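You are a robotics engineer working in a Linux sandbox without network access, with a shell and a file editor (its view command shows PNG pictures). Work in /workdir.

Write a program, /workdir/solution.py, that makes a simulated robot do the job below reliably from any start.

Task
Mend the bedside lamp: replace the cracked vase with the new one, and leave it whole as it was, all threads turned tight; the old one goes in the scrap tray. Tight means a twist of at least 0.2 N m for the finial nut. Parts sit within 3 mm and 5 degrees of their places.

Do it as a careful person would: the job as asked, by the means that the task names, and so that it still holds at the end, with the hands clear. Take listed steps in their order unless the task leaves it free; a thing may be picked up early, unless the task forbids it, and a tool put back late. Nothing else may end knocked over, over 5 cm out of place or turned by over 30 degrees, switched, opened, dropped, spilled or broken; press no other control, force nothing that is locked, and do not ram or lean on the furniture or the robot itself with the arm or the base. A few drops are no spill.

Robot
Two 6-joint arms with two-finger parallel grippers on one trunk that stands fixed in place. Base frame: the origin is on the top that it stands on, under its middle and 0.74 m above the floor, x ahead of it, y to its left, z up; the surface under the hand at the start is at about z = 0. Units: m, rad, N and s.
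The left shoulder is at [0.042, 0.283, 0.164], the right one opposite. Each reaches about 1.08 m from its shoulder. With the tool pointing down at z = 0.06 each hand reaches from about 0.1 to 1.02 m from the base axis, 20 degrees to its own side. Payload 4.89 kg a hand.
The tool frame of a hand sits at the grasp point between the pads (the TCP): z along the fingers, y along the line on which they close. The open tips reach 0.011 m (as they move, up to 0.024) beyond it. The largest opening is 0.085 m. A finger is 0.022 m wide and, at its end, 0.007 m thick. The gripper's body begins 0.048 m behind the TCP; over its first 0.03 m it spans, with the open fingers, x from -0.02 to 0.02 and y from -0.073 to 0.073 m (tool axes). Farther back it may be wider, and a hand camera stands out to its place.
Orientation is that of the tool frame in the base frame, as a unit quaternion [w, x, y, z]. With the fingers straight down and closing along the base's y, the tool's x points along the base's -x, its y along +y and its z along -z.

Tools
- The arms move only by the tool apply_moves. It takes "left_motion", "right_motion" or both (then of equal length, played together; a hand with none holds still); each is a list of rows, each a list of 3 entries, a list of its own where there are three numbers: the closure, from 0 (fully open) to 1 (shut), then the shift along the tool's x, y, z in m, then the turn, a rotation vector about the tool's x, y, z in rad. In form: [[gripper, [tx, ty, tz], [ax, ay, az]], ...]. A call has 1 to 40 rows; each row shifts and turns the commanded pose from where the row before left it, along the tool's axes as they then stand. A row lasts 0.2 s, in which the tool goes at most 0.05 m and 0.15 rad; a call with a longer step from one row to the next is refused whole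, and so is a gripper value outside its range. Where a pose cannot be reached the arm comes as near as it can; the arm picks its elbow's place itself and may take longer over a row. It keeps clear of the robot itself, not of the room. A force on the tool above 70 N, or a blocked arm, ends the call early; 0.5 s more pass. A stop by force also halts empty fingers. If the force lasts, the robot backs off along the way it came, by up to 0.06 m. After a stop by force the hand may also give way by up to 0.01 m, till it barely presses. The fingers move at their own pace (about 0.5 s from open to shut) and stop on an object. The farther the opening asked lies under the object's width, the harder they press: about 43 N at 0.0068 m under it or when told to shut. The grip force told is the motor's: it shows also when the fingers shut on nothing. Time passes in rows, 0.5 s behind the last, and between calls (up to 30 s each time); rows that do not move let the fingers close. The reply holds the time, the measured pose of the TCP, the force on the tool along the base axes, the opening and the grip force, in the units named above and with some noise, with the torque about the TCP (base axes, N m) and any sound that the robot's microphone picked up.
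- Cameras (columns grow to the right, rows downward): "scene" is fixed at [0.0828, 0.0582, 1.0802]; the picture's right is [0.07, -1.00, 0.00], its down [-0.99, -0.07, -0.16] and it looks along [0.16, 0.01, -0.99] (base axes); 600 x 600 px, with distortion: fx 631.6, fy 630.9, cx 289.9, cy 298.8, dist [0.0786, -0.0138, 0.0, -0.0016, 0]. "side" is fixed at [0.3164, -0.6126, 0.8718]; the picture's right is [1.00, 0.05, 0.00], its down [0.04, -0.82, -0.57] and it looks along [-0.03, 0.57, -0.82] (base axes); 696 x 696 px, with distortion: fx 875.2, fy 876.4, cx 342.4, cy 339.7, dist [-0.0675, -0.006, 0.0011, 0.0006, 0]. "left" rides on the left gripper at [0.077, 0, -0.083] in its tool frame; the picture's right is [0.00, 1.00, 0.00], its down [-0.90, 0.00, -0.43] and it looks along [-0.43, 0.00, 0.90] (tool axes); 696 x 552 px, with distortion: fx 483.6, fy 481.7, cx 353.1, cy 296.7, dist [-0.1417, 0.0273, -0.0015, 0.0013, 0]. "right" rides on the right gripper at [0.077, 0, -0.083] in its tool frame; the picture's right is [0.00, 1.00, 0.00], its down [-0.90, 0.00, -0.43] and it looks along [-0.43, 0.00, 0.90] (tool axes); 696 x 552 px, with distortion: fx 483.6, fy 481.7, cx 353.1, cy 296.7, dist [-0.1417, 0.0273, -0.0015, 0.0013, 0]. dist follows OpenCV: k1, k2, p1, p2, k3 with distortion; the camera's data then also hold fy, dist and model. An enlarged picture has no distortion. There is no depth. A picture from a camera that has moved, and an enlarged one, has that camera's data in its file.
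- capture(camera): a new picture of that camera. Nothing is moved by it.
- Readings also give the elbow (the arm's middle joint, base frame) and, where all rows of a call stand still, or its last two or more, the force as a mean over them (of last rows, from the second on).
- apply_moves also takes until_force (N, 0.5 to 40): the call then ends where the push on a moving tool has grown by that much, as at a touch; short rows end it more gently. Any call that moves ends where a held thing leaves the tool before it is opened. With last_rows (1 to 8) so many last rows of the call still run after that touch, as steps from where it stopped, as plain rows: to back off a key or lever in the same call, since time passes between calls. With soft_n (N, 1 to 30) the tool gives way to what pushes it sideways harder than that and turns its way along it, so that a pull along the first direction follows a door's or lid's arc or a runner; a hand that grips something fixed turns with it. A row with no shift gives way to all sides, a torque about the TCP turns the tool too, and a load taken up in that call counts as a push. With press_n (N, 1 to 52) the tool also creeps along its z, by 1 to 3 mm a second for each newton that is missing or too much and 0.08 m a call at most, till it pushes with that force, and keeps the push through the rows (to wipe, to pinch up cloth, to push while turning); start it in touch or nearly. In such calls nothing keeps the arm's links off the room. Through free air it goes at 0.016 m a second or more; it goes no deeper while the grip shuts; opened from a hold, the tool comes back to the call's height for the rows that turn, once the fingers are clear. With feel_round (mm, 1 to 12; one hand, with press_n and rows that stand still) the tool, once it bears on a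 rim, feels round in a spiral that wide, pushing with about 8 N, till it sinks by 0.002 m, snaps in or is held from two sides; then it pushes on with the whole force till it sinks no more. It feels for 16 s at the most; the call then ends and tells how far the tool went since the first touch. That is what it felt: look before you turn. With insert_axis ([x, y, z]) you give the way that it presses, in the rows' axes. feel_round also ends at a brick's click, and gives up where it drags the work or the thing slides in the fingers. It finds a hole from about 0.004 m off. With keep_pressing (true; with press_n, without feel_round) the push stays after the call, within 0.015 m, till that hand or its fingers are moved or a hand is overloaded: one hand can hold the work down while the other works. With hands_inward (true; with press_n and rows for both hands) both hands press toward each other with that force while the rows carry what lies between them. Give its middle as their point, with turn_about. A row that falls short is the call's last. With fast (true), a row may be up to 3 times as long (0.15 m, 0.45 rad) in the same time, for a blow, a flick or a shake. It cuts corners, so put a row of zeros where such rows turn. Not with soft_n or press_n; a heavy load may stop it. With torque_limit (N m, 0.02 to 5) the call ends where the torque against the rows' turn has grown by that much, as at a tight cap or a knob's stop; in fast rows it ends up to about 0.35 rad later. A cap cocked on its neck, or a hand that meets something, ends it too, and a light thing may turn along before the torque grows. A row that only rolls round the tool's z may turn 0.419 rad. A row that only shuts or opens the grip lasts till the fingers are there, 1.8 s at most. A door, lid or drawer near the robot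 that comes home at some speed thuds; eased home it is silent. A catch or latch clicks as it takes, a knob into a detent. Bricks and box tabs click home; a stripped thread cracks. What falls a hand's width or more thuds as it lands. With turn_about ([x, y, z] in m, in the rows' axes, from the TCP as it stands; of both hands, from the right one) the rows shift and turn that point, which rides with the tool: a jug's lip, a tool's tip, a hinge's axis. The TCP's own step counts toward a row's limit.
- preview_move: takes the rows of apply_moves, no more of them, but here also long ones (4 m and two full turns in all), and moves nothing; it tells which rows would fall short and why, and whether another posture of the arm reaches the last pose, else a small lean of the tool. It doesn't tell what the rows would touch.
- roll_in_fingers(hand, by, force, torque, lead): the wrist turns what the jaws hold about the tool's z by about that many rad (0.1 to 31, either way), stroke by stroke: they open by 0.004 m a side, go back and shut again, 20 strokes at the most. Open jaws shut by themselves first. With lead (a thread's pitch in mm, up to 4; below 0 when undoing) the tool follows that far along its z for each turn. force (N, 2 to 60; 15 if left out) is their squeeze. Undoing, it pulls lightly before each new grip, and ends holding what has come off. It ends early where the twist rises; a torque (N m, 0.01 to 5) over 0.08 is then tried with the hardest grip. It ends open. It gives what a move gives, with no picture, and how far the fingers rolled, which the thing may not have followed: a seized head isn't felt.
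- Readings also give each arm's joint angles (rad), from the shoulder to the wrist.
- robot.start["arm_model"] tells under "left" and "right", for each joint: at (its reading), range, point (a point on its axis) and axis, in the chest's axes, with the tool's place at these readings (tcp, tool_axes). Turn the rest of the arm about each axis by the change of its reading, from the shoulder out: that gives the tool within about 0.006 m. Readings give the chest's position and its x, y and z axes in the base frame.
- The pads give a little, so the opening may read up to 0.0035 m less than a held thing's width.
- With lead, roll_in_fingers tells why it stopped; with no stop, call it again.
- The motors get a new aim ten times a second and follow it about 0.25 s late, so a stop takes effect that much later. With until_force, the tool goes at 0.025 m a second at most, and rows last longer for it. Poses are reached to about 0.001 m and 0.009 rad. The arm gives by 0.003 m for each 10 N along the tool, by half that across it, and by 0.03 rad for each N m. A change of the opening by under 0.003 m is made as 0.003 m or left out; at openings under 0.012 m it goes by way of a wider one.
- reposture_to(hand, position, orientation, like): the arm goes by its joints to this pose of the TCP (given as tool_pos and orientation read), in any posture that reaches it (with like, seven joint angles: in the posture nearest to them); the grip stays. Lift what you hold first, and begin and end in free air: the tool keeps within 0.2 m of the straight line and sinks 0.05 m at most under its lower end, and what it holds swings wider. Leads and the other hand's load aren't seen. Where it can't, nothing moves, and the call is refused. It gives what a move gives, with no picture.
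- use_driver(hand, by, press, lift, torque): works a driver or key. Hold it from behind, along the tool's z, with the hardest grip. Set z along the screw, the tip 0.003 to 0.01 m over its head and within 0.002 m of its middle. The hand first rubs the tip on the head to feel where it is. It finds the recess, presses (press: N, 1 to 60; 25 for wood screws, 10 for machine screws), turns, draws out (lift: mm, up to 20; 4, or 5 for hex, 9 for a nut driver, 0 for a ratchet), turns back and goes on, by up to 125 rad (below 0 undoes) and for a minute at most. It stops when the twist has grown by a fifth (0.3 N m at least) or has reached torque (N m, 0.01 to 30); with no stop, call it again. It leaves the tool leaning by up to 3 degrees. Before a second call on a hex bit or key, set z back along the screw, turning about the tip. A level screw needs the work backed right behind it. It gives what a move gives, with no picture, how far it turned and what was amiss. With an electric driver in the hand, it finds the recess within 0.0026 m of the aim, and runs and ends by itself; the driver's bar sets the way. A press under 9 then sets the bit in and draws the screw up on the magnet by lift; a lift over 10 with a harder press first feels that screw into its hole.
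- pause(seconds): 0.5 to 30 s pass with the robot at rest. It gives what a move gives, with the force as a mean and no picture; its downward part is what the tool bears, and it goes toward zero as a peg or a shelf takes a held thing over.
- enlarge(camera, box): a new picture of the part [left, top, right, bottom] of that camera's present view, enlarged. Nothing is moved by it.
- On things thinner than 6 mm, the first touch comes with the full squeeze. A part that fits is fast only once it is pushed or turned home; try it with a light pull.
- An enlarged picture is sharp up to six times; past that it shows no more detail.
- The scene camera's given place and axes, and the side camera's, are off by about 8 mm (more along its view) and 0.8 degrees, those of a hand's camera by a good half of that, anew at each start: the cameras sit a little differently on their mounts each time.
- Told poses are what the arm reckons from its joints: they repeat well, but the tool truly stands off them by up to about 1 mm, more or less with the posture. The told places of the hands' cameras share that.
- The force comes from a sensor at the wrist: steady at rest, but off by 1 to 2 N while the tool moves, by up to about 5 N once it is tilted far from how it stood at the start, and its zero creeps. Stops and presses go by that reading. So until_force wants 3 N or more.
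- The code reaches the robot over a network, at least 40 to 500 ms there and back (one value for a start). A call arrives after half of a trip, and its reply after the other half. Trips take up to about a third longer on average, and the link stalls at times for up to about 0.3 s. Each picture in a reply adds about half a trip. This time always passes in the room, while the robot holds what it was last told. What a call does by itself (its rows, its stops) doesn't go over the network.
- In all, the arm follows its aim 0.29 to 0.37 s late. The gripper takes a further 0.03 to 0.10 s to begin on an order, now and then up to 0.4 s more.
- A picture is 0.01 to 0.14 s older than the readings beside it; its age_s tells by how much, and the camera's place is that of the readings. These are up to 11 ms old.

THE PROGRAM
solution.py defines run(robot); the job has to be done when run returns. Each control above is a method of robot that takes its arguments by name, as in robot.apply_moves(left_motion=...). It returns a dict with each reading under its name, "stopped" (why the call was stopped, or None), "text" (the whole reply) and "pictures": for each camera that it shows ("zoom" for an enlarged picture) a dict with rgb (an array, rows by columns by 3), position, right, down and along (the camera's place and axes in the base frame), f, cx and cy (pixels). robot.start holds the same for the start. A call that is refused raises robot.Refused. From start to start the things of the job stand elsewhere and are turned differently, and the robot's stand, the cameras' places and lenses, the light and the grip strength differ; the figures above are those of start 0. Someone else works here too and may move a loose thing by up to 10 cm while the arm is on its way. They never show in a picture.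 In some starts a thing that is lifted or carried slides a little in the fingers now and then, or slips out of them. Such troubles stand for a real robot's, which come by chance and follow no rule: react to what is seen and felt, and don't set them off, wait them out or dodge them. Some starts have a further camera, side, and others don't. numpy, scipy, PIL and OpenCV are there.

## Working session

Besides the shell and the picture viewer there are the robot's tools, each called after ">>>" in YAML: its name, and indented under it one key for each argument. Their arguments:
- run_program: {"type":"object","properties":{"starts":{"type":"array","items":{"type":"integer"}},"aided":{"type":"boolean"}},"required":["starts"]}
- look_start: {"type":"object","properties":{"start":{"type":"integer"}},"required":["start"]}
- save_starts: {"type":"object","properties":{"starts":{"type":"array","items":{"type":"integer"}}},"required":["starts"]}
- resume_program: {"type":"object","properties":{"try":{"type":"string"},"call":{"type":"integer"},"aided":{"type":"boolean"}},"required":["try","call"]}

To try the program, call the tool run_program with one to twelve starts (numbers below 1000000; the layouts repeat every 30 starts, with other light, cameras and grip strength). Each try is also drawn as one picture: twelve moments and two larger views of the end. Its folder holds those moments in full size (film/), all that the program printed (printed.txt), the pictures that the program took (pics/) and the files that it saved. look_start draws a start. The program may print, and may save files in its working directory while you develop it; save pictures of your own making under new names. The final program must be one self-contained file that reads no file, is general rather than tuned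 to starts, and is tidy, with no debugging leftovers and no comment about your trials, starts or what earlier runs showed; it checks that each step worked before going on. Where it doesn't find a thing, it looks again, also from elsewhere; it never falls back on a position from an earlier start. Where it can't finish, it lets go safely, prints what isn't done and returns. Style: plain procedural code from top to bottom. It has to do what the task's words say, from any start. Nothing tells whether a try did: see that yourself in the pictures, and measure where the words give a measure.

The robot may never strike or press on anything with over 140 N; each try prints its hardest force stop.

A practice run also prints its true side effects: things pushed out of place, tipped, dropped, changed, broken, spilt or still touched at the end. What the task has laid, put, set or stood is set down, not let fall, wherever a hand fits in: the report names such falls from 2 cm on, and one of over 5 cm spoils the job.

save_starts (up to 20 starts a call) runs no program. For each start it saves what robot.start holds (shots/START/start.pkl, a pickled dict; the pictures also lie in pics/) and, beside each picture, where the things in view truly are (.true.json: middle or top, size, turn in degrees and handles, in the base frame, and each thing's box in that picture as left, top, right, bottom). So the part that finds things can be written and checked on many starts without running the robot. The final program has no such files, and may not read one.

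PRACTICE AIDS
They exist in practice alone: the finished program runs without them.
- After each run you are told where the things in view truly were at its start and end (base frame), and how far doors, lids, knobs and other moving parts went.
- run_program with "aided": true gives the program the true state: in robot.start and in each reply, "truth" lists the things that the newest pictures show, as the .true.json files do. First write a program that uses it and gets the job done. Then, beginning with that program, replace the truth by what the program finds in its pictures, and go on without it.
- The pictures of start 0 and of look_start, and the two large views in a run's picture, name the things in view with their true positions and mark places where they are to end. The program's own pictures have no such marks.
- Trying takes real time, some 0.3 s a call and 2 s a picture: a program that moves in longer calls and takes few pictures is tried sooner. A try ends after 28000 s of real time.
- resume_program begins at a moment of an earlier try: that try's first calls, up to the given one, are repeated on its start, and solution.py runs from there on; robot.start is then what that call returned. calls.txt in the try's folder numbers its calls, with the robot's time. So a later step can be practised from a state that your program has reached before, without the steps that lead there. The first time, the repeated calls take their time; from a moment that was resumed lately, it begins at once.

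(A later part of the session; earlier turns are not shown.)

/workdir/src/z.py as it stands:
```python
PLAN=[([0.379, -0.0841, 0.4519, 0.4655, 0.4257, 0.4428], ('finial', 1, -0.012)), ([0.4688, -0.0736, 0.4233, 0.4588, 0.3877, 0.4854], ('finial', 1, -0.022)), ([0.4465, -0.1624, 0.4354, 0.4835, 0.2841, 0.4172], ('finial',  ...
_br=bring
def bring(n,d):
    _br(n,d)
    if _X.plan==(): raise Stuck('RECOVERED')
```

```bash
cd /workdir && cat src/plan.py
```

```text
# ---------------------------------------------------------------- room for the arm

def shoulder(hand):
    return np.add(now.robot.start["arm_model"][hand]["point"][0], now.robot.start["chest position"])


def bearing(hand, wrist):
    """The direction of the arm's upright plane, which lies beside the wrist."""
    x, y, _ = np.moveaxis(wrist - shoulder(hand), -1, 0)
    return np.arctan2(y, x) - SIDE[hand] * np.arcsin(0.134 / np.maximum(np.hypot(x, y), 0.135))


def surface(pieces, pose):
    rings = [np.linspace(a, b, int(np.abs(a - b).max() / 0.008) + 2) for piece in pieces for a, b in zip(piece, piece[1:])]
    return np.vstack(placed(rings, pose))


def obstacles(without=()):
    points = [surface(SHAPES[name], pose) for name, pose in now.things.items() if name not in without]
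    points += [surface([lathe((55, 0), (55, 30), (35, 40), (35, 700))], (np.zeros(3), np.eye(3)))]
    points += [surface([lathe((75, 0), (75, 240))], (shoulder(hand) * (1, 1, 0), np.eye(3))) for hand in SIDE]
    return cKDTree(np.vstack(points))


def arm_spheres(hand, poses, opening):
    """Spheres round the hand, wrist and forearm at each pose, and how much room the arm leaves itself there."""
    position, axes = frame(poses)
    fingers = [(x, side * (opening / 2 + 0.004), z, 0.006) for side in (-1, 1) for x in (-0.006, 0.006) for z in (-0.015, 0.0, 0.012)]
    balls = np.vstack([fingers, HAND])
    own = position[:, None] + balls[:, :3] @ axes.transpose(0, 2, 1)
    wrist = position - 0.242 * axes[..., 2]
    plane = bearing(hand, wrist)
    beside = SIDE[hand] * np.cross(UP, heading(plane))
    knuckle = wrist - 0.1 * SIDE[hand] * unit(np.cross(axes[..., 2], beside))
    span = knuckle - 0.134 * beside - shoulder(hand)
    length = np.linalg.norm(span, axis=1, keepdims=True)
    along = (0.425 ** 2 - 0.392 ** 2 + length ** 2) / (2 * length)
    elbow = shoulder(hand) + (along * span + np.sqrt(np.maximum(0.425 ** 2 - along ** 2, 0)) * SIDE[hand] * np.cross(span, beside)) / length
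    links = [np.linspace(shoulder(hand) + span, elbow, 8, axis=1)[:, :6], np.linspace(knuckle - 0.15 * beside, knuckle, 3, axis=1), wrist[:, None]]
    centres, radii = np.concatenate([own, *links], axis=1), np.r_[balls[:, 3], [0.05] * 6, [0.062] * 4]
    upper_arm = np.linspace(shoulder(hand), elbow, 9, axis=1) + 0.137 * beside[:, None]
    near = np.r_[:len(balls), -2, -1]
    fold = (np.linalg.norm(centres[:, near, None] - upper_arm[:, None], axis=3) - radii[near, None] - 0.075).min((1, 2))
    usable = (length[:, 0] < 0.8) & (np.abs(poses[:, 3] - plane) < 2.92)
    return centres, radii, np.where(usable, fold, -1.0)


def clearances(hand, poses, cloud, opening, loaded=False):
    """The least distance at each pose from the arm, and what it holds, to the table, the wall and the things."""
    centres, radii, fold = arm_spheres(hand, poses, opening)
    if loaded:
        load = np.vstack(placed([piece[:, ::4] for piece in SHAPES[now.held]], now.hold))
        position, axes = frame(poses)
        centres = np.concatenate([centres, position[:, None] + load @ axes.transpose(0, 2, 1)], axis=1)
        radii = np.r_[radii, np.full(len(load), 0.008)]
    gaps = [centres[..., 2] + 0.012 * (radii < 0.007), now.wall - centres[..., 0], cloud.query(centres, distance_upper_bound=0.1)[0]]
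    return np.minimum((np.min(gaps, axis=0) - radii).min(1), np.where(fold > 0, 1.0, fold))


def waypoints(hand, ends):
    """The two ends of a move, and poses between them at several heights, nearer to the shoulder and farther from it."""
    return np.array([*ends] + [shifted(at_height(pose, height), away * unit((pose[:3] - shoulder(hand)) * (1, 1, 0)))
                               for pose in np.linspace(*ends, 5) for away in (0.0, 0.1, -0.1, 0.22)
                               for height in (*ends[:, 2], 0.13, 0.2, 0.28, 0.36, 0.44)])


def too_near(hand, poses, cloud, ends):
    """Which poses leave too little room. Close to the ends of a move, little more is asked than those leave."""
    room = clearances(hand, np.vstack([ends, poses]), cloud, now.reading[hand + "_grip_width"], bool(now.held))
    needed = room[:2] - 0.003 + 0.08 * np.linalg.norm(poses[:, None, :3] - ends[:, :3], axis=2)
    return room[2:] < np.minimum(needed.min(1), 0.025)


def route(hand, goal, then=()):
    """The shortest clear path to the goal, from which the arm can also go on through the further poses, or None."""
    ends, cloud = np.array([where(hand), goal]), obstacles([now.held])
    nodes = waypoints(hand, ends)
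    nodes = nodes[~too_near(hand, nodes, cloud, ends)]
    lengths = np.linalg.norm((nodes[:, None] - nodes) * (1, 1, 1, 0.06, 0.15), axis=2) + 0.02
    checked, previews = np.zeros(lengths.shape, bool), 0
    for _ in range(300):
        onward, chain = dijkstra(lengths, indices=1, return_predecessors=True)[1], [0]
        if onward[0] < 0 or previews == 4:
            break
        while chain[-1] != 1:
            chain.append(onward[chain[-1]])
        for a, b in zip(chain, chain[1:]):
            if not checked[a, b] and too_near(hand, in_steps(nodes[[a, b]], 0.015, 0.08), cloud, ends).any():
                lengths[b, a] = 0
                break
            checked[a, b] = True
        else:
            if reachable(hand, [*nodes[chain[1:]], *then]):
                return list(nodes[chain[1:]])
            previews += 1
            tried = in_steps(nodes[chain], 0.015, 0.08)
            lengths[1, 0] = lengths[2 + np.flatnonzero(cKDTree(tried[:, :3]).query(nodes[2:, :3])[0] < 0.05 * previews)] = 0
    return None


def follow(hand, path):
    return move(hand, path, 0.025 if now.held else 0.04)


def travel(hand, goal, then=()):
    path = route(hand, goal, then)
    return path is not None and follow(hand, path)


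def grip_hold(grip):
    """The pose in the tool's axes of an upright part in this grip."""
    tilt, height, x, z, _ = grip
    axes = attitude(np.float64(0), np.float64(tilt)).T
    return np.array([x, 0, z]) - height * axes[:, 2], axes


def righting_tilt(axes):
    """The hand's tilt at which a part with these axes in the tool's stands upright."""
    return np.arctan2(-axes[0, 2], -axes[2, 2])


def holding_pose(hold, point, azimuth):
    """The hand's pose that stands a part held in this way upright on the point."""
    tilt = righting_tilt(hold[1])
    return np.r_[point - attitude(np.float64(azimuth), tilt) @ hold[0], azimuth, tilt]


def standing_hold():
    """The held part's foothold in the tool's axes, once it is upright or as near to that as the hand can lean."""
    axes = attitude(np.float64(0), np.clip(righting_tilt(now.hold[1]), *TILTS))
    points = np.vstack(placed(SHAPES[now.held], chained((np.zeros(3), axes), now.hold)))
    return np.r_[(points.max(0) + points.min(0))[:2] / 2, points[:, 2].min()] @ axes, axes.T


def ranked(hand, poses, opening, rise, without):
    """Those of the poses that leave room to come in along the fingers, to shut them and to go up, the best first."""
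    cloud, choices = obstacles(without), []
    for pose in poses:
        path = in_steps([backed(pose, STANDOFF + 0.02), pose, shifted(pose, rise * UP)], 0.02, 1)
        room = clearances(hand, path, cloud, opening).min()
        if room > 0.003 and clearances(hand, pose[None], cloud, opening - 0.023)[0] > 0:
            natural = bearing(hand, pose[:3]) + 0.3 * SIDE[hand]
            fold = arm_spheres(hand, path, opening)[2].min()
            choices.append((abs(pose[3] - natural) + 0.5 * abs(pose[4]) - 60 * min(room, 0.025) - 15 * min(fold, 0.09), pose))
    return [pose for _, pose in sorted(choices, key=lambda choice: choice[0])]


def stances(hand, hold, point, opening, rise, without, azimuths=None):
    if azimuths is None:
        azimuths = bearing(hand, point) + np.arange(-2.6, 2.7, 0.2)
    return ranked(hand, [holding_pose(hold, point, azimuth) for azimuth in azimuths], opening, rise, without)


def shortfall(name, axes):
    """How far from upright a part with these axes in the tool's stays, however the hand leans to set it down.

    The shade is to be taken as nearly along its axis as may be."""
    tilt = righting_tilt(axes)
    return np.hypot(tilt if name == "shade" else tilt - np.clip(tilt, *TILTS), 2 * axes[1, 2])


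def loose_stances(hand, name):
    """Poses with the fingers across a part, however it lies; those from which the hand can right it come first."""
    origin, axes = now.things[name]
    point = origin + max(GRIPS[name][1], SHAPES[name][-1][-1, 0, 2] - 0.045) * axes[:, 2]
    plane, floor, poses = bearing(hand, point), max(np.vstack(pieces_of([name]))[:, 2].min(), 0), []
    any_way = name == "finial" or abs(axes[2, 2]) > 0.95
    azimuths = np.arctan2(axes[1, 2], axes[0, 2]) + np.arange(0, 12, 1 if any_way else 6) * np.pi / 6
    for azimuth in plane + wrap(azimuths - plane):
        for tilt in np.array([-1.1, -0.9, -0.6, -0.3, 0.0, 0.25, 0.45, 0.7, 1.0]):
            pose = backed(np.r_[point, azimuth, tilt], 0.012)
            lowest = floor + 0.0025 + 0.0225 * np.cos(tilt) + 0.011 * abs(np.sin(tilt))
            poses.append(at_height(pose, max(pose[2], lowest)))
    poses = ranked(hand, poses, GRIPS[name][4], LIFT, [name])
    grades = [round(shortfall(name, frame(pose)[1].T @ axes) / 0.3) for pose in poses]
    return [poses[k] for k in np.argsort(grades, kind="stable") if name != "shade" or grades[k] < 5]


def lamp_parts():
    return ["foot", *now.stack]


def seat(name):
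    return now.things["foot"][0] + SEAT[name] * UP


def keep_lanes():
    """Notes the room that the hand will need at the rod, the tray and the new vase, so that nothing is put there."""
    grip, lanes = GRIPS["new vase"], []
    for point, without in ((seat("old vase"), []), (now.things["tray"][0], ["tray"]), (now.things["new vase"][0], ["new vase"])):
        for pose in stances("right", grip_hold(grip), point, grip[4], 0.2, lamp_parts() + without)[:1]:
            centres, radii, _ = arm_spheres("right", np.linspace(backed(pose, STANDOFF), pose, 4), grip[4])
            lanes.append(np.c_[centres.reshape(-1, 3), np.tile(radii, 4)])
    now.lanes = np.vstack(lanes)


def free_places(name):
    """Places on the bare table for a part, the best first: with room round it, out of the lanes, near the lamp."""
    points = np.vstack(placed(SHAPES[name], (np.zeros(3), np.eye(3))))
    radius, height = points[:, 0].max(), points[:, 2].max()
    places = cells(0)[::5, ::5].reshape(-1, 3)
    bare, inland = (CELL * cv2.distanceTransform(area, cv2.DIST_L2, 5)[::5, ::5].ravel() - radius for area in (now.bare, now.table))
    gap = cKDTree(obstacles([name]).data[::3, :2]).query(places[:, :2], distance_upper_bound=0.3)[0] - radius
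    lanes = now.lanes[now.lanes[:, 2] - now.lanes[:, 3] < height + 0.015]
    aside = (np.linalg.norm(places[:, None, :2] - lanes[:, :2], axis=2) - lanes[:, 3]).min(1, initial=1.0) - radius
    reach = np.linalg.norm(places - shoulder("right") * (1, 1, 0), axis=1)
    cost = (np.linalg.norm(places - now.things["foot"][0], axis=1) + 1.5 * np.abs(reach - np.clip(reach, 0.42, 0.62))
            - 4 * np.minimum(gap, 0.08) - 3 * np.minimum(inland, 0.1) - 20 * np.minimum(aside, 0.02))
    usable = (bare > 0.01) & (inland > 0.03) & (gap > 0.025) & (reach > 0.33)
    return places[usable][np.argsort(cost[usable])]
```

```bash
cd /workdir && sed -n 1,420p src/job.py
```

```text
# ---------------------------------------------------------------- looking for things

class Stuck(Exception):
    """The job cannot go on."""


class OutOfReach(Stuck):
    """Neither hand can see a loose part or get at it."""


def look_at(hand, point, distance, tilts, turn=0.0):
    """Brings the hand's camera to about this distance from the point and takes a picture; None if it can't."""
    natural, cloud, tries = bearing(hand, point) + 0.3 * SIDE[hand] + turn, obstacles([now.held]), 0
    for further in (0.0, 0.07, 0.15):
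        for azimuth in natural + np.array([0, 0.6, -0.6, 1.2, -1.2, 1.8, -1.8, 2.4, -2.4]):
            for tilt in tilts:
                eye = np.array([0.077, 0, -0.083]) + (distance + further) * np.array([-0.36, 0, 0.93])
                pose = np.r_[point - attitude(azimuth, np.float64(tilt)) @ eye, azimuth, tilt]
                if clearances(hand, pose[None], cloud, 0.085)[0] < 0.025 or tries == 8:
                    continue
                tries += 1
                if travel(hand, pose):
                    return look(hand)
    return None


def views_round(hand, point, distance):
    views = [view for turn in (1.2, -1.2) for view in [look_at(hand, point, distance, (0.0, -0.3), turn)] if view]
    if not views:
        raise Stuck(f"the {hand} hand can't get a look at the lamp")
    return views


def overview(hand, poses):
    """Pictures from those of the poses that the hand gets to; the left hand takes their mirror images."""
    mirror = np.array([1, SIDE[hand], 1, SIDE[hand], 1])
    views = [look(hand) for pose in poses if travel(hand, pose * mirror)]
    chart_table(views)
    return views


def resting_path(hand):
    turns = np.array([0.3, 0.8, 1.3, 1.8] if hand == "left" else [0.2, -0.4])
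    return [np.r_[shoulder(hand) + 0.52 * heading(turn) + 0.3 * UP, turn + 0.25 * SIDE[hand], 0] for turn in turns]


def rest(hand):
    """Swings an arm out of the other's way."""
    path = resting_path(hand)
    if not (travel(hand, path[0], path[1:]) and move(hand, path[1:])):
        raise Stuck(f"the {hand} arm can't get out of the way")


def call_in_left():
    """Brings the left arm in place of the right one, and learns from the lamp how its camera sits."""
    rest("right")
    move("left", resting_path("left")[::-1])
    if not now.mount["left"].any():
        views = views_round("left", now.things["foot"][0], 0.36)
        fit(SHAPES["foot"], now.things["foot"], views, [0] * 6, (0.016, 0.012, 0.008, 0.005, 0.003, 0.002),
            pieces_of(now.stack), calibrate=True)


def calibrate_on_lamp(shade):
    """Looks at the lamp from all round, which tells its place and how the camera sits on the hand."""
    over = shade[0] * (1, 1, 0) + 0.275 * UP
    poses = [np.r_[over, bearing("right", over) + turn, 0] for turn in (2.3, 0.8, -0.8, -2.3)]
    views = overview("right", [np.r_[over - 0.04 * heading(np.float64(1.4)), 1.4, 0.68], *poses])
    lamp = placed(SHAPES["shade"][:1], (SEAT["shade"] * UP, np.eye(3))) + placed(SHAPES["finial"], (SEAT["finial"] * UP, np.eye(3)))
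    pose, spread = (over * (1, 1, 0), np.eye(3)), [0.02, 0.02, 0, 0, 0, 0]
    if len(views) < 4:
        return False
    pose, _ = fit(lamp[:1], pose, views[1:], spread, (0.016, 0.012, 0.008, 0.006), calibrate=True)
    pose, match = fit(lamp, pose, views, spread, (0.004, 0.003, 0.002, 0.0015, 0.0015), calibrate=True)
    now.stack = ["old vase", "cap", "diffuser", "shade", "finial"]
    set_lamp(pose[0])
    now.things["shade"] = with_spokes(now.things["shade"], views[-1])
    now.shade_axes = now.things["shade"][1]
    return match > 0.5


def set_lamp(place):
    now.things["foot"] = place, np.eye(3)
    for name in now.stack:
        now.things[name] = seat(name), now.things.get(name, (place, np.eye(3)))[1]


def find_lamp_again():
    name, place = "shade" if "shade" in now.stack else "foot", now.things["foot"][0]
    views = views_round("right", place + 0.1 * UP, 0.35)
    poses = {part: now.things.pop(part) for part in lamp_parts()}
    pose = recognise(name, views, [SEAT.get(name, 0.0)])
    now.things.update(poses)
    if pose and np.linalg.norm((pose[0] - place)[:2]) > 0.003:
        set_lamp(refit(name, pose, views, ())[0][0] * (1, 1, 0))


def survey():
    """Finds the lamp, the leaflet, the tray, the new vase and the bare table."""
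    rest("left")
    views = []
    for poses in VANTAGES:
        views += overview("right", poses)
        if not now.stack:
            shade = recognise("shade", views, [SEAT["shade"]])
            if shade is None or not calibrate_on_lamp(shade):
                now.things, now.stack, now.mount["right"] = {}, [], np.zeros(6)
                continue
        for name in ("leaflet", "tray", "new vase"):
            pose = now.things.get(name) or recognise(name, views)
            if pose:
                now.things[name] = pose
        if all(name in now.things for name in SHAPES):
            break
    missing = [name for name in ("shade", "tray", "new vase") if name not in now.things]
    if missing:
        raise Stuck(f"the {missing[0]} is nowhere to be seen")
    keep_lanes()


def on_rod(name, view, leeway=0.006):
    """The part's pose if the picture shows it on the rod, within the leeway of its seat; else None."""
    pose, match = fit(SHAPES[name], (seat(name), np.eye(3)), [view], [0.001, 0.001, 0.01, 0, 0, 0], (0.008, 0.006, 0.004, 0.002))
    shown = min(evidence(name, pose, [view]), match) > (0.45 if name in ("finial", "shade") else 0.18)
    return pose if shown and abs(pose[0][2] - SEAT[name]) < leeway else None


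def note_on_rod(name, rise=0.0):
    now.stack.append(name)
    now.things[name] = seat(name) + rise * UP, now.shade_axes if name == "shade" else np.eye(3)


def seen_in_place(name, views, leeway=0.007):
    """Whether the last picture shows a thing on the table about where it is thought to be; if so, refines its pose."""
    covers = covers_of(name, views[-1])
    pose, score = refit(name, now.things[name], views[-1:], covers)
    if score < 0.15 or np.linalg.norm(pose[0] - now.things[name][0]) > leeway:
        return False
    now.things[name] = refit(name, pose, views, covers, (0.003, 0.002, 0.0015))[0]
    return True


def inspect(hand, name):
    """Looks for a part from above its supposed place and from the side. Notes its pose and gives the first picture."""
    for _ in range(3):
        place, axes = centre(name), now.things[name][1]
        above = look_at(hand, place, 0.25, (-0.3, 0.0))
        pose = above and recognise_loose(name, [above])
        if not pose:
            return None
        now.things[name] = pose
        if np.linalg.norm((centre(name) - place)[:2]) < 0.05:
            views = [view for view in (above, look_at(hand, centre(name), 0.22, (0.55, 0.35, 0.15), 0.4)) if view]
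            pose = recognise_loose(name, views)
            if pose:
                pose = refit(name, pose, views, covers_of(name, above))[0]
                if name == "shade" and upright(pose):
                    pose = with_spokes((pose[0], rot(yaw_of(axes) * UP)), above)
                now.things[name] = pose
                return above
    return None


def locate(hand, name):
    """Finds a loose part: where it was last, then round there, then anywhere. Gives its picture from above, or None."""
    place, above = centre(name), inspect(hand, name)
    for poses in ([], *VANTAGES):
        if above:
            break
        views = overview(hand, poses) if poses else [view for view in [look_at(hand, place, 0.45, (-0.3, 0.0), 0.9)] if view]
        pose = views and recognise_loose(name, views)
        if pose:
            now.things[name] = pose
            above = inspect(hand, name)
    return above


# ---------------------------------------------------------------- taking and setting down

def lower(hand, depth, stride, **options):
    """Lowers the tool; tells whether it met something."""
    move(hand, [shifted(where(hand), -depth * UP)], stride, **{"until_force": 3.5, **options})
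    return bool(now.reading["stopped"])


def held_pose(hand):
    return chained(tool_frame(hand), now.hold)


def held_bottom(hand):
    return np.vstack(placed(SHAPES[now.held], held_pose(hand)))[:, 2].min()


def gripping(hand):
    return now.reading[hand + "_grip_width"] > 0.014 and "left the tool" not in str(now.reading["stopped"])


def fit_in_hand(hand, view):
    """The held part's pose in the picture and its score: it may have slid down the pads and swung between them."""
    (origin, axes), (tcp, basis), fits = held_pose(hand), tool_frame(hand), []
    for slide, swing in [(0.0, 0.0)] + [(slide, swing) for slide in np.arange(0.007, 0.04, 0.007) for swing in (0.0, 0.2, -0.2)]:
        turn = rot(swing * basis[:, 1])
        pose, match = fit(SHAPES[now.held], (tcp + turn @ (origin - slide * UP - tcp), turn @ axes), [view],
                          [0.006, 0.001, 0.006, 0, 0.1, 0], (0.005, 0.004, 0.003, 0.002, 0.0015), basis=basis)
        fits.append((pose, match + evidence(now.held, pose, [view]) - 0.2 * (slide > 0)))
    return max(fits, key=lambda entry: entry[1])


def still_held(hand):
    """Feels and looks whether the part is still in the fingers, and notes where it has slid to."""
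    if not gripping(hand):
        return False
    (origin, axes), (pose, score) = held_pose(hand), fit_in_hand(hand, look(hand))
    if score > 0.35 and (np.linalg.norm(pose[0] - origin) > 0.0045 or pose[1][:, 2] @ axes[:, 2] < np.cos(0.08)):
        now.hold, now.slid = relative(tool_frame(hand), pose), True
    return True


def let_go(hand, opening):
    """Opens the fingers and draws them back."""
    now.things[now.held], now.held = held_pose(hand), None
    set_fingers(hand, opening)
    for pose in (backed(where(hand), STANDOFF), shifted(where(hand), STANDOFF * UP), backed(where(hand), 0.04)):
        if reachable(hand, [pose]):
            return move(hand, [pose])
    return False


def close_on(hand, name, pose):
    """Shuts the fingers on the part at this pose; tells whether they hold it."""
    set_fingers(hand, 0.0)
    offset, axes = relative(tool_frame(hand), pose)
    now.held, now.hold, now.slid = name, (offset * (1, 0, 1), axes), False
    return gripping(hand)


def approach(hand, poses, opening, rise):
    """Goes to stand off the first of the poses that the arm can work at, and gives that pose, or None."""
    for pose in poses[:10]:
        path = route(hand, backed(pose, STANDOFF), [pose, shifted(pose, rise * UP)])
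        if path:
            now.grip[hand] = closure(opening)
            return pose if follow(hand, path) else None
    return None


def grasp_loose(hand, name, poses, above):
    """Takes a loose part, looking again on the way in. Gives whether it is held, or None if there is no way to it."""
    first, opening = now.things[name][0], GRIPS[name][4]
    pose = approach(hand, poses, opening, LIFT)
    if pose is None:
        return None
    views = [above, look(hand)]
    if not seen_in_place(name, views):
        return False
    if (move(hand, [shifted(pose, now.things[name][0] - first)], 0.005, until_force=6)
            and seen_in_place(name, views + [look(hand)]) and settle(hand, shifted(pose, now.things[name][0] - first))):
        if close_on(hand, name, now.things[name]):
            return True
        let_go(hand, opening)
    else:
        move(hand, [backed(where(hand), STANDOFF)])
    return False


def gripping_stances(hand, name):
    """Poses for the usual grip on a part that stands on the table. The shade's spokes allow only some."""
    (point, axes), grip = now.things[name], GRIPS[name]
    azimuths = rotvec(axes)[2] + np.arange(-6, 7) * np.pi / 3 if name == "shade" else None
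    return stances(hand, grip_hold(grip), point, grip[4], LIFT, [name], azimuths)


def near_rod(name, pose, margin):
    return np.linalg.norm((pose[0] - now.things["foot"][0])[:2]) < SHAPES[name][0][..., 0].max() + margin


def lift_clear(hand):
    """Lifts the held part straight up, off the rod or off the table; tells whether it is still held."""
    height = ROD_TOP + 0.03 if near_rod(now.held, held_pose(hand), 0.03) else LIFT
    for _ in range(3):
        if height - held_bottom(hand) > 0.03:
            move(hand, [shifted(where(hand), 0.02 * UP)], 0.01)
        if gripping(hand) and height - held_bottom(hand) > 0.003:
            follow(hand, [shifted(where(hand), (height - held_bottom(hand)) * UP)])
        if not still_held(hand):
            return False
        if held_bottom(hand) > height - 0.01:
            break
    return True


def set_down(hand, azimuth, point):
    """Lowers the held part from above the point till it stands there and lets go; tells whether that went well."""
    name = now.held
    if not still_held(hand):
        return False
    move(hand, [holding_pose(standing_hold(), point + 0.015 * UP, azimuth)], 0.005, until_force=4)
    if not (lower(hand, 0.03, 0.002) and gripping(hand)) or held_bottom(hand) > point[2] + 0.016:
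        return False
    let_go(hand, GRIPS[name][4])
    suppose_standing(name, point[2])
    return True


def suppose_standing(name, height):
    now.things[name] = np.r_[centre(name)[:2], height], rot(yaw_of(now.things[name][1]) * UP)


def set_aside(name, hand="right"):
    """Stands the held part on a free place of the table from which the right hand can take it again."""
    grip, hold, tries = GRIPS[name], standing_hold(), 0
    azimuths = where(hand)[3] + np.arange(-3, 4) * np.pi / 3 if name == "shade" else None
    for point in free_places(name)[:400]:
        if not stances("right", grip_hold(grip), point, grip[4], LIFT, [name], azimuths):
            continue
        for pose in stances(hand, hold, point, grip[4], LIFT, [name], azimuths)[:2]:
            tries += 1
            path = route(hand, shifted(pose, LIFT * UP), [pose, backed(pose, STANDOFF)])
            if path:
                return follow(hand, path) and set_down(hand, pose[3], point) and seen_in_place(name, [look(hand)])
        if tries > 24:
            break
    raise Stuck(f"there is no free place for the {name}")


def restage(hand, name, above):
    """Stands a part on a free place. Gives whether that went well, or None if this hand can't see it or get at it."""
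    held = above and grasp_loose(hand, name, loose_stances(hand, name), above)
    done = held and lift_clear(hand) and set_aside(name, hand)
    if now.held:
        give_up_hold(hand)
    return done


def retrieve(name, above):
    """Restages a fallen or awkwardly placed part, with the left hand if the right one can't; tells whether it stands."""
    done = restage("right", name, above)
    if done is None:
        call_in_left()
        done = restage("left", name, locate("left", name))
        rest("left")
    if done is None:
        raise OutOfReach(f"the {name} is out of both hands' sight or reach")
    return done


def give_up_hold(hand):
    """After a slip or a failed step: whatever is in the fingers is lowered to a touch and let go. Near the rod, the
    part may have fallen back onto it."""
    name = now.held
    if gripping(hand):
        lower(hand, max(held_bottom(hand), 0) + 0.02, 0.004)
    let_go(hand, 0.085)
    suppose_standing(name, 0.0)
    if near_rod(name, now.things[name], 0.05):
        below, now.things[name] = now.things[name], (seat(name) + 0.03 * UP, np.eye(3))
        view = look_at(hand, centre(name), 0.25, (0.45, 0.2, 0.0), 0.4)
        pose = view and on_rod(name, view, 0.014 if name == "finial" else 0.008)
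        if pose:
            note_on_rod(name, max(pose[0][2] - SEAT[name], 0))
        elif name != "shade":
            now.things[name] = below


def finial_in_ring():
    """Looks whether the finial has dropped in between the diffuser and the shade's rim, and if so notes its pose."""
    if "shade" not in now.stack or not near_rod("finial", now.things["finial"], 0.1):
        return False
    lamp, angles = now.things["foot"][0], np.radians(np.arange(0, 360, 2.0))
    patches = lamp + 0.031 * heading(angles)[:, None] + lathe((4, 196), (9, 196))[:, ::4].reshape(-1, 3)
    view = look_at("right", lamp + 0.2 * UP, 0.2, (-0.4,))
    brass = likeness(colours(view, patches)[0], "brass").mean(1) if view else 0 * angles
    if brass.max() < 0.7:
        return False
    outward = np.angle(np.exp(1j * angles) @ (brass > brass.max() - 0.2))
    axes = rot(outward * UP) @ rot([0, 0.6, 0])
    now.things["finial"] = lamp + 0.032 * heading(outward) + 0.194 * UP - 0.015 * axes[:, 2], axes
    return True


def take_from_ring(name):
    """Pinches the wedged finial with the fingers along the gap. It won't be straight enough in them for the rod."""
    lamp, outward = now.things["foot"][0], yaw_of(now.things[name][1])
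    plane = bearing("right", lamp)
    pose = np.r_[lamp + 0.027 * heading(outward) + 0.213 * UP, plane + wrap(outward - plane, np.pi), 0]
    if approach("right", [pose], 0.036, LIFT) is None:
        raise Stuck(f"the hand can't get at the {name}")
    ease_to("right", backed(pose, 0.035))
    lower("right", 0.035, 0.002)
    close_on("right", name, now.things[name])
    now.slid = True


def take_from_table(name):
    """Finds a loose part and takes it in the right hand, standing it up or shifting it first if need be."""
    for _ in range(8):
        above, held = locate("right", name), None
        if above and upright(now.things[name]) and now.things[name][0][2] < 0.03:
            held = grasp_loose("right", name, gripping_stances("right", name), above)
        if held:
            return
        if held is None:
            retrieve(name, above)
    raise Stuck(f"the {name} could not be picked up")


# ---------------------------------------------------------------- work at the rod

def spin(angle, grip, stride, lead=0.0):
    """Rows that roll the tool about its z and follow a thread's lead, in whole tenths of a millimetre."""
    angles = np.linspace(0, angle, int(abs(angle) / stride) + 2)
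    advances = np.diff(np.round(lead * angles / (2 * np.pi), 4))
    return [[grip, [0.0, 0.0, advance], [0.0, 0.0, turn]] for advance, turn in zip(advances.tolist(), np.diff(angles).tolist())]


def wrist_roll():
    return now.reading["right_joint angles"][-1]
```

```bash
cd /workdir && sed -n 421,900p src/job.py; cat src/debug.py src/drop.py mkdrop.py mk.sh src/stop.txt
```

```text
def regrip(roll, height):
    """Lets the finial go, rolls the wrist to this reading and takes hold again with the tool at this height."""
    loose = closure(0.038)
    play("right", [[loose, STILL, STILL]] + spin(roll - wrist_roll(), loose, 0.4))
    play("right", [[loose, [0.0, 0.0, float(where("right")[2] - height)], STILL], [loose, STILL, STILL], [1.0, STILL, STILL]])


def stroke(roll, stride, **options):
    """Turns the held finial till the wrist reads this roll. Gives how far the thread has carried it up."""
    first = wrist_roll()
    play("right", spin(roll - first, 1.0, stride, PITCH), **options)
    return PITCH * (first - wrist_roll()) / (2 * np.pi)


def pull():
    return now.free_force - now.reading["right_force"][2]


def on_thread():
    """Pulls lightly on the finial and eases off again; tells whether it holds."""
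    height = where("right")[2]
    for _ in range(5):
        play("right", [[1.0, [0.0, 0.0, -0.0018], STILL]])
        if pull() > 3.5:
            play("right", [[1.0, [0.0, 0.0, pull() * GIVE], STILL]])
            return True
        if where("right")[2] > height + 0.0025:
            break
    return False


def unscrew():
    height = where("right")[2]
    for _ in range(14):
        height += stroke(-STROKE / 2, 0.4)
        if not on_thread():
            if move("right", [shifted(where("right"), 0.012 * UP)], 0.001, until_force=5) or not gripping("right"):
                return
        regrip(STROKE / 2, height)
    raise Stuck("the finial does not come off")


def check_lamp(view, covers):
    """Follows the lamp's foot if it has shifted."""
    old = now.things["foot"]
    pose, match = fit(SHAPES["foot"], old, [view], [0.01, 0.01, 0, 0, 0, 0], (0.008, 0.005, 0.003, 0.002, 0.0015), covers)
    if match > 0.7 and np.linalg.norm(pose[0] - old[0]) > 0.0017:
        set_lamp(pose[0])


def rod_stances(name, hold, turn):
    """The hand's poses at the part's seat. The shade keeps its turn; the finial leaves the wrist a whole stroke."""
    azimuths = None
    if name == "finial":
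        azimuths = [bearing("right", seat(name)) + turn * STROKE / 2]
    elif name == "shade":
        azimuths = rotvec(now.shade_axes)[2] + (np.arange(-6, 7) * np.pi / 3 if turn < 0 else
                                                np.arange(-3, 4) * 2 * np.pi / 3 - rotvec(attitude(np.float64(0), np.float64(0)) @ hold[1])[2])
    return stances("right", hold, seat(name), GRIPS[name][4], ROD_TOP + 0.03 - SEAT[name], lamp_parts() + [name], azimuths)


def take_from_rod(name):
    grip = GRIPS[name]
    for _ in range(3):
        first = seat(name)
        pose = approach("right", rod_stances(name, grip_hold(grip), -1), grip[4], ROD_TOP + 0.03 - SEAT[name])
        if pose is None:
            raise Stuck(f"the hand can't get at the {name}")
        view = look("right")
        if grip[0]:
            check_lamp(view, pieces_of(now.stack))
        if not on_rod(name, view, 0.012):
            find_lamp_again()
            continue
        if not ease_to("right", shifted(pose, seat(name) - first)):
            move("right", [backed(where("right"), STANDOFF)])
            find_lamp_again()
            continue
        now.free_force = now.reading["right_force"][2]
        if close_on("right", name, now.things[name]):
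            now.stack.remove(name)
            if name == "finial":
                unscrew()
            return
        let_go("right", grip[4])
        set_lamp(now.things["foot"][0])
    raise Stuck(f"the {name} could not be taken off the rod")


def over_rod(name):
    """Carries the held part over the rod's top. Gives the hand's azimuth there, or None."""
    for pose in rod_stances(name, now.hold, 1)[:10]:
        path = route("right", shifted(pose, (ROD_TOP + 0.03 - SEAT[name]) * UP), [pose, backed(pose, STANDOFF)])
        if path:
            if not (follow("right", path) and still_held("right")) or now.slid:
                return None
            if GRIPS[name][0]:
                check_lamp(look("right"), pieces_of(now.stack) + placed(SHAPES[name], held_pose("right")))
            return pose[3]
    raise Stuck(f"the {name} can't be brought over the rod")


def likeliest_shift(misses):
    """Where the hole most likely fits over the rod, given where its mouth has come to rest so far, from the rod's top.

    The nearer a miss was, the deeper the hole's chamfer let it sink."""
    shifts = np.stack(np.meshgrid(*[np.linspace(-0.008, 0.008, 65)] * 2), -1)
    odds = (1 + (shifts ** 2).sum(2) / 0.002 ** 2) ** -2
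    if misses:
        gaps = np.linalg.norm(shifts[:, :, None] - np.array(misses)[:, :2], axis=3)
        levels = np.array(misses)[:, 2] + np.maximum(CHAMFER - gaps, 0)
        misfits = (levels - levels.mean(2, keepdims=True)) / 0.001
        odds *= np.prod(np.minimum(0.2 + gaps / 0.0012, 1) / (1 + misfits ** 2) ** 3, axis=2)
        odds /= 1 + (levels.mean(2) / 0.0015) ** 2
    return np.r_[shifts.reshape(-1, 2)[np.argmax(cv2.GaussianBlur(odds / odds.max(), (0, 0), 2))], 0]


def touches(name):
    """Carries the held part over the rod and lowers it onto the top, time after time. Yields how deep it got."""
    azimuth, misses = over_rod(name), []
    origin = now.things["foot"][0] + (ROD_TOP - HOLE_HEIGHT.get(name, 0)) * UP
    while azimuth is not None and len(misses) < 24:
        pose = holding_pose(now.hold, origin + likeliest_shift(misses) + 0.006 * UP, azimuth)
        if not misses:
            move("right", [at_height(pose, where("right")[2])])
        ease_to("right", pose)
        now.free_force = now.reading["right_force"][2]
        lower("right", 0.014, 0.0015)
        misses.append(held_pose("right")[0] - origin)
        yield -misses[-1][2]
        move("right", [at_height(where("right"), pose[2])], 0.003, until_force=6)
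        if not still_held("right") or now.slid:
            return


def thread(name):
    """Puts the held part over the rod and slides it down to its seat; tells whether it is there."""
    if not any(depth > 0.005 for depth in touches(name)):
        return False
    for _ in range(6):
        if not gripping("right"):
            return False
        met = lower("right", held_pose("right")[0][2] - SEAT[name] + 0.006, 0.004, until_force=5, soft_n=2)
        if met and held_pose("right")[0][2] < SEAT[name] + 0.006:
            let_go("right", GRIPS[name][4])
            note_on_rod(name)
            return bool(on_rod(name, look("right")))
        if not still_held("right"):
            return False
    return False


def screw_on(name):
    """Starts the held finial on its thread and turns it tight; tells whether it is."""
    for _ in touches(name):
        stroke(STROKE / 2, 0.3, press_n=5)
        height = where("right")[2]
        if on_thread():
            break
    else:
        return False
    for _ in range(12):
        regrip(-STROKE / 2, height)
        height += stroke(STROKE / 2, 0.2, torque_limit=TIGHT)
        tight = bool(now.reading["stopped"]) and tighten(height)
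        if tight:
            break
    let_go("right", GRIPS[name][4])
    note_on_rod(name)
    return tight and bool(on_rod(name, look("right")))


def tighten(height):
    """Turns slowly, with fresh grips. Tells whether the finial then stands still under well over the twist asked for."""
    for _ in range(4):
        regrip(min(wrist_roll(), STROKE / 2 - 1.0), height)
        first = wrist_roll()
        stroke(first + 0.6, 0.02, torque_limit=1.75 * TIGHT)
        if "torque" not in str(now.reading["stopped"]):
            break
        if wrist_roll() - first < 0.05:
            return True
    return False


def scrap(name):
    """Stands the held part in the tray; tells whether it is there."""
    for _ in range(4):
        point = now.things["tray"][0] + 0.004 * UP
        for pose in stances("right", now.hold, point, 0.085, 0.1, [name])[:10]:
            watch = backed(shifted(pose, 0.04 * UP), 0.1)
            path = route("right", watch, [shifted(pose, 0.06 * UP), pose, backed(pose, STANDOFF)])
            if path:
                break
        else:
            raise Stuck("the hand can't get to the tray")
        if not (follow("right", path) and still_held("right")):
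            return False
        now.things[name] = held_pose("right")
        if not seen_in_place("tray", [look("right")], 0.015):
            tray = recognise("tray", overview("right", VANTAGES[0]))
            now.things["tray"] = tray or now.things["tray"]
            continue
        if not (move("right", [shifted(pose, 0.06 * UP)]) and set_down("right", pose[3], point)):
            return False
        return evidence(name, now.things[name], [look("right")]) > 0.15
    raise Stuck("the tray is nowhere to be seen")


# ---------------------------------------------------------------- the job

def bring(name, deliver):
    """Takes a part from wherever it is and delivers it. After a slip or a miss, it is found and taken anew."""
    for _ in range(6):
        if name in now.stack:
            take_from_rod(name)
        elif name == "finial" and finial_in_ring():
            take_from_ring(name)
        elif deliver is not set_aside:
            take_from_table(name)
        elif retrieve(name, locate("right", name)):
            return
        if now.held and lift_clear("right") and deliver(name):
            return
        if now.held and gripping("right") and lift_clear("right"):
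            set_aside(name)
        if now.held:
            give_up_hold("right")
    raise Stuck(f"the {name} did not get to its place")


def work_through(steps):
    """Does the steps and strikes them off. A part that has fallen out of reach may be reached once more is cleared."""
    while steps:
        name, deliver = steps[0]
        try:
            bring(name, deliver)
        except OutOfReach:
            if deliver is not set_aside:
                raise
            if "shade" in now.stack:
                steps.insert(steps.index(("shade", thread)), steps[0])
        steps.pop(0)


def run(robot):
    now.robot, now.reading = robot, robot.start
    now.grip, now.mount, now.green = dict.fromkeys(SIDE, 0.0), {hand: np.zeros(6) for hand in SIDE}, {}
    now.things, now.stack, now.held, now.slid = {}, [], None, False
    now.bare, now.table = np.zeros((2, *cells(0).shape[:2]), np.uint8)
    now.wall = cells(0)[..., 0].max()
    steps = [("finial", set_aside), ("shade", set_aside), ("diffuser", set_aside), ("cap", set_aside), ("old vase", scrap),
             ("new vase", thread), ("cap", thread), ("diffuser", thread), ("shade", thread), ("finial", screw_on)]
    try:
        survey()
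        work_through(steps)
        print("The lamp is mended and the cracked vase is in the scrap tray.")
    except (Stuck, robot.Refused) as trouble:
        print(f"Stopped: {trouble}. Not done:", ", ".join(f"{step.__name__.replace('_', ' ')} the {name}" for name, step in steps))
        for hand in SIDE:
            if now.held and now.grip[hand] == 1.0:
                give_up_hold(hand)
    move("right", [shifted(where("right"), 0.08 * UP)])


# ================= development only
import pickle,functools,time as _time,traceback
_TN={'finial':'finial nut','shade':'pleated bedside shade','diffuser':'opal diffuser','cap':'brass vase cap','old vase':'cracked vase','new vase':'new vase','foot':'weighted lamp foot','tray':'old scrap','leaflet':'leaflet'}
_HT={'finial':.030,'shade':.096,'diffuser':.070,'cap':.014,'old vase':.085,'new vase':.085,'foot':.219,'leaflet':.265}
_T={}; _D=SimpleNamespace(depth=0,n=0,f=None,ev=[])
def _log(s): _D.f.write('%6.1f %s%s\n'%(now.reading['time'],' '*_D.depth,s)); _D.f.flush()
def _fmt(a):
    if isinstance(a,SimpleNamespace): return 'view%d'%getattr(a,'n',0)
    if isinstance(a,np.ndarray): return str(np.round(a,4).tolist()) if a.size<7 else ('ax%s'%np.round(a[:,2],2).tolist() if a.shape==(3,3) else '..')
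    if isinstance(a,(list,tuple)): return '('+','.join(map(_fmt,a[:3]))+(',..%d'%len(a) if len(a)>3 else '')+')'
    if isinstance(a,float): return '%.3f'%a
    return getattr(a,'__name__',str(a))
def _upd(r):
    for t in r.get('truth') or []:
        for k,v in _TN.items():
            if t['name']==v:
                old=_T.get(k); _T[k]=t; c='top' if k=='tray' else 'centre'
                if old and k!=now.held and np.linalg.norm(np.array(old[c])-t[c])>0.004: _log('!! MOVED %s %s -> %s tilt %s'%(k,old[c],t[c],t.get('tilt'))); _D.ev+=['moved:%s@%d'%(k,now.reading['time'])]*(sum(e.startswith('moved:'+k) for e in _D.ev)<2)
def _err(n,pose):
    if n not in _T or n=='tray': return ''
    return ' err %s tilt %s'%(np.round((pose[0]+pose[1][:,2]*_HT[n]/2-_T[n]['centre'])*1000,1).tolist(),_T[n].get('tilt'))
def _wrap(name):
    g=globals(); f=g[name]
    @functools.wraps(f)
    def w(*a,**k):
        big=name in('bring','survey','locate','take_from_rod','take_from_table','set_aside','thread','screw_on','scrap','take_from_ring','restage','call_in_left','find_lamp_again','give_up_hold','unscrew','tighten','calibrate_on_lamp')
        if big: _log('> %s %s'%(name,' '.join(map(_fmt,a))))
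        if name in('take_from_ring','restage','give_up_hold','call_in_left','find_lamp_again'): _D.ev.append('%s:%s@%d'%(name,now.held or a[1:2],now.reading['time']))
        _D.depth+=big; hold=getattr(now,'hold',None)
        try: r=f(*a,**k)
        finally: _D.depth-=big
        x=''
        if name in('seen_in_place',) and a[0] in now.things: x=_err(a[0],now.things[a[0]])
        if name in('locate','inspect'): x=_err(a[1],now.things[a[1]])
        if name=='still_held' and now.held:
            x=_err(now.held,held_pose(a[0]))
            if now.hold is not hold: x+=' SLID %s'%np.round((now.hold[0]-hold[0])*1000,1); _D.ev.append('slid:%s@%d'%(now.held,now.reading['time']))
        if name=='calibrate_on_lamp': x=' mount %s lamp %s'%(np.round(now.mount['right']*1000,1),now.things.get('foot',[0])[0])
        if name=='route': _log('route %s -> %s'%(_fmt(a[1]),r and [round(float(p[2]),2) for p in r]))
        elif name=='reachable':
            if not r: _log('UNREACHABLE %s'%_fmt(a[1][-1]))
        elif not big or r not in(None,True) or x: _log('%s %s -> %s%s'%(name,' '.join(_fmt(v) for v in a[:2] if not big),_fmt(r),x))
        if name=='tighten': _D.ev.append('T%s'%r)
        if name in('thread','screw_on','scrap','set_aside','seen_in_place','on_rod') and not r: _D.ev.append('%s-no:%s@%d'%(name,a[0],now.reading['time']))
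        if name=='likeliest_shift' and a[0]: _D.ev[:]=[e for e in _D.ev if e!='peck%d:%s'%(len(a[0])-1,now.held[:3])]+['peck%d:%s'%(len(a[0]),now.held[:3])]
        return r
    g[name]=w
for _n in 'bring survey locate take_from_rod take_from_table set_aside thread screw_on scrap take_from_ring restage call_in_left find_lamp_again inspect give_up_hold unscrew tighten calibrate_on_lamp recognise seen_in_place on_rod still_held route reachable lower on_thread likeliest_shift'.split(): _wrap(_n)
_refit=refit; _evidence=evidence
def refit(name,pose,views,covers,*a,**k):
    r=_refit(name,pose,views,covers,*a,**k)
    if not a: _log('  refit %s score %.2f moved %.1f'%(name,r[1],np.linalg.norm(r[0][0]-pose[0])*1000))
    return r
_on_rod=on_rod
def on_rod(name,view,*a):
    found,m=fit(SHAPES[name],(seat(name),np.eye(3)),[view],[0.001,0.001,0.01,0,0,0],(0.008,0.006,0.004,0.002)); _log('  rod %s ev %.2f match %.2f dz %.1f'%(name,evidence(name,found,[view]),m,(found[0][2]-SEAT[name])*1000))
    return _on_rod(name,view,*a)
class _Robot:
    def __init__(s,r): s.r=r; s.start=r.start; s.Refused=r.Refused
    def __getattr__(s,n):
        def call(**k):
            r=getattr(s.r,n)(**k); _D.calls+=1
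            if n=='apply_moves':
                h='right' if 'right_motion' in k else 'left'; now.reading=r
                ex=[l[:130] for l in r['text'].split('\n') if not l.startswith(('left_','right_','chest','time','right joints','left joints','head pan')) and 'changed by as much' not in l]
                _log('  #%d %s %s F%s T%s w%.4f %s'%(_D.calls,h[0],_fmt(where(h)),r[h+'_force'],r[h+'_wrist_torque'][2],r[h+'_grip_width'],('STOP[%s] '%r['stopped'][:70] if r['stopped'] else '')+' '.join(l for l in ex if not l.startswith('stopped'))))
                if 'heard' in r['text']: _D.ev.append('heard:%s@%d'%(r['text'].split('heard:')[1].split('\n')[0].strip(),r['time']))
                if _D.state: pickle.dump({k:v for k,v in vars(now).items() if k not in('robot','reading','bare','table')},open('state%04d.pkl'%_D.calls,'wb'))
            _upd(r)
            if n=='capture':
                cam=k['camera']; _D.n+=1; p=dict(r['pictures'][cam]); p['rgb']=cv2.imencode('.png',p['rgb'][:,:,::-1])[1]
                pickle.dump((p,dict({k:v for k,v in now.reading.items() if k not in('pictures','text','truth')},state={k:v for k,v in vars(now).items() if k not in('robot','reading','bare','table')},call=_D.calls),dict(_T)),open('s%03d_%s_.pkl'%(_D.n,cam),'wb'))
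            return r
        return call
_look=look
def look(hand):
    v=_look(hand); v.n=_D.n; _log('  view%d #%d'%(v.n,_D.calls)); return v
_run=run
def run(robot):
    _D.f=open('log.txt','w'); _D.calls=0; _D.state=False; _D.ev=[]; now.held=None; now.reading=robot.start; _upd(robot.start); t=_time.process_time()
    try: _run(_Robot(robot))
    except Exception: print(traceback.format_exc()[-700:])
    if hasattr(now,'bare'): pickle.dump((now.bare,now.table),open('table.pkl','wb'))
    print('cpu %d'%(_time.process_time()-t),' '.join(_D.ev)[:400])
import builtins
def print(*a): builtins.print(*[str(x).split('. Not done')[0] for x in a[:1 if str(a[0]).startswith('Stopped') else 9]])

# ================= development only: provoked drops
_play=play; _close=close_on; _X=SimpleNamespace(n={},gone=0,plan=None)
def close_on(hand,name,pose):
    _X.n[name]=_X.n.get(name,0)+1; _X.gone=0; _X.from_=now.things[name][0]; return _close(hand,name,pose)
def play(hand,rows,**o):
    if _X.plan is None:
        _X.plan=min(PLAN,key=lambda e:np.linalg.norm(np.array(e[0])-(now.robot.start['right_tool_pos']+now.robot.start['left_tool_pos'])))[1]
    if now.held and _X.plan and _X.plan[:2]==(now.held,_X.n[now.held]) and not o and now.grip[hand]==1.0:
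        pose=tool_frame(hand); h=held_pose(hand)[0]; last=0
        for k,r in enumerate(rows):
            pose=chained(pose,(np.array(r[1]),rot(r[2]))); d=chained(pose,now.hold)[0]-_X.from_
            if (np.linalg.norm(d) if _X.plan[2]>0 else np.linalg.norm(d[:2]))>abs(_X.plan[2]):
                g=closure(now.reading[hand+'_grip_width']+0.012); _X.plan=()
                rest=(rows[k:]+[[1,STILL,STILL]]*4)
                _play(hand,rows[:k]+[[g,*r[1:]] for r in rest[:2]]+[[1.0,STILL,STILL]]*3); _D.ev.append('DROP:%s@%d'%(now.held,now.reading['time'])); _log('!! DROP')
                now.reading['stopped']='the held thing left the tool'; return False
    return _play(hand,rows,**o)
import pickle,sys,os
plan=eval(sys.argv[1]); out=[]
for s,p in plan.items():
    st=pickle.load(open('shots/%d/start.pkl'%s,'rb')); out.append((list(st['right_tool_pos'])+list(st['left_tool_pos']),p))
open('src/z.py','w').write('PLAN=%r\n'%out+(sys.argv[2] if len(sys.argv)>2 else '')+'\n'); os.system('./mk.sh debug.py drop.py z.py'); print(len({tuple(o[0]) for o in out}),len(out))
#!/bin/sh
cd /workdir/src && cat head.py shapes.py motion.py see.py plan.py job.py "$@" > ../solution.py && python3 -m pyflakes ../solution.py 2>/dev/null; python3 -c "import ast;ast.parse(open('../solution.py').read())"
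_br=bring
def bring(n,d):
    _br(n,d)
    if _X.plan==(): raise Stuck('RECOVERED')
```

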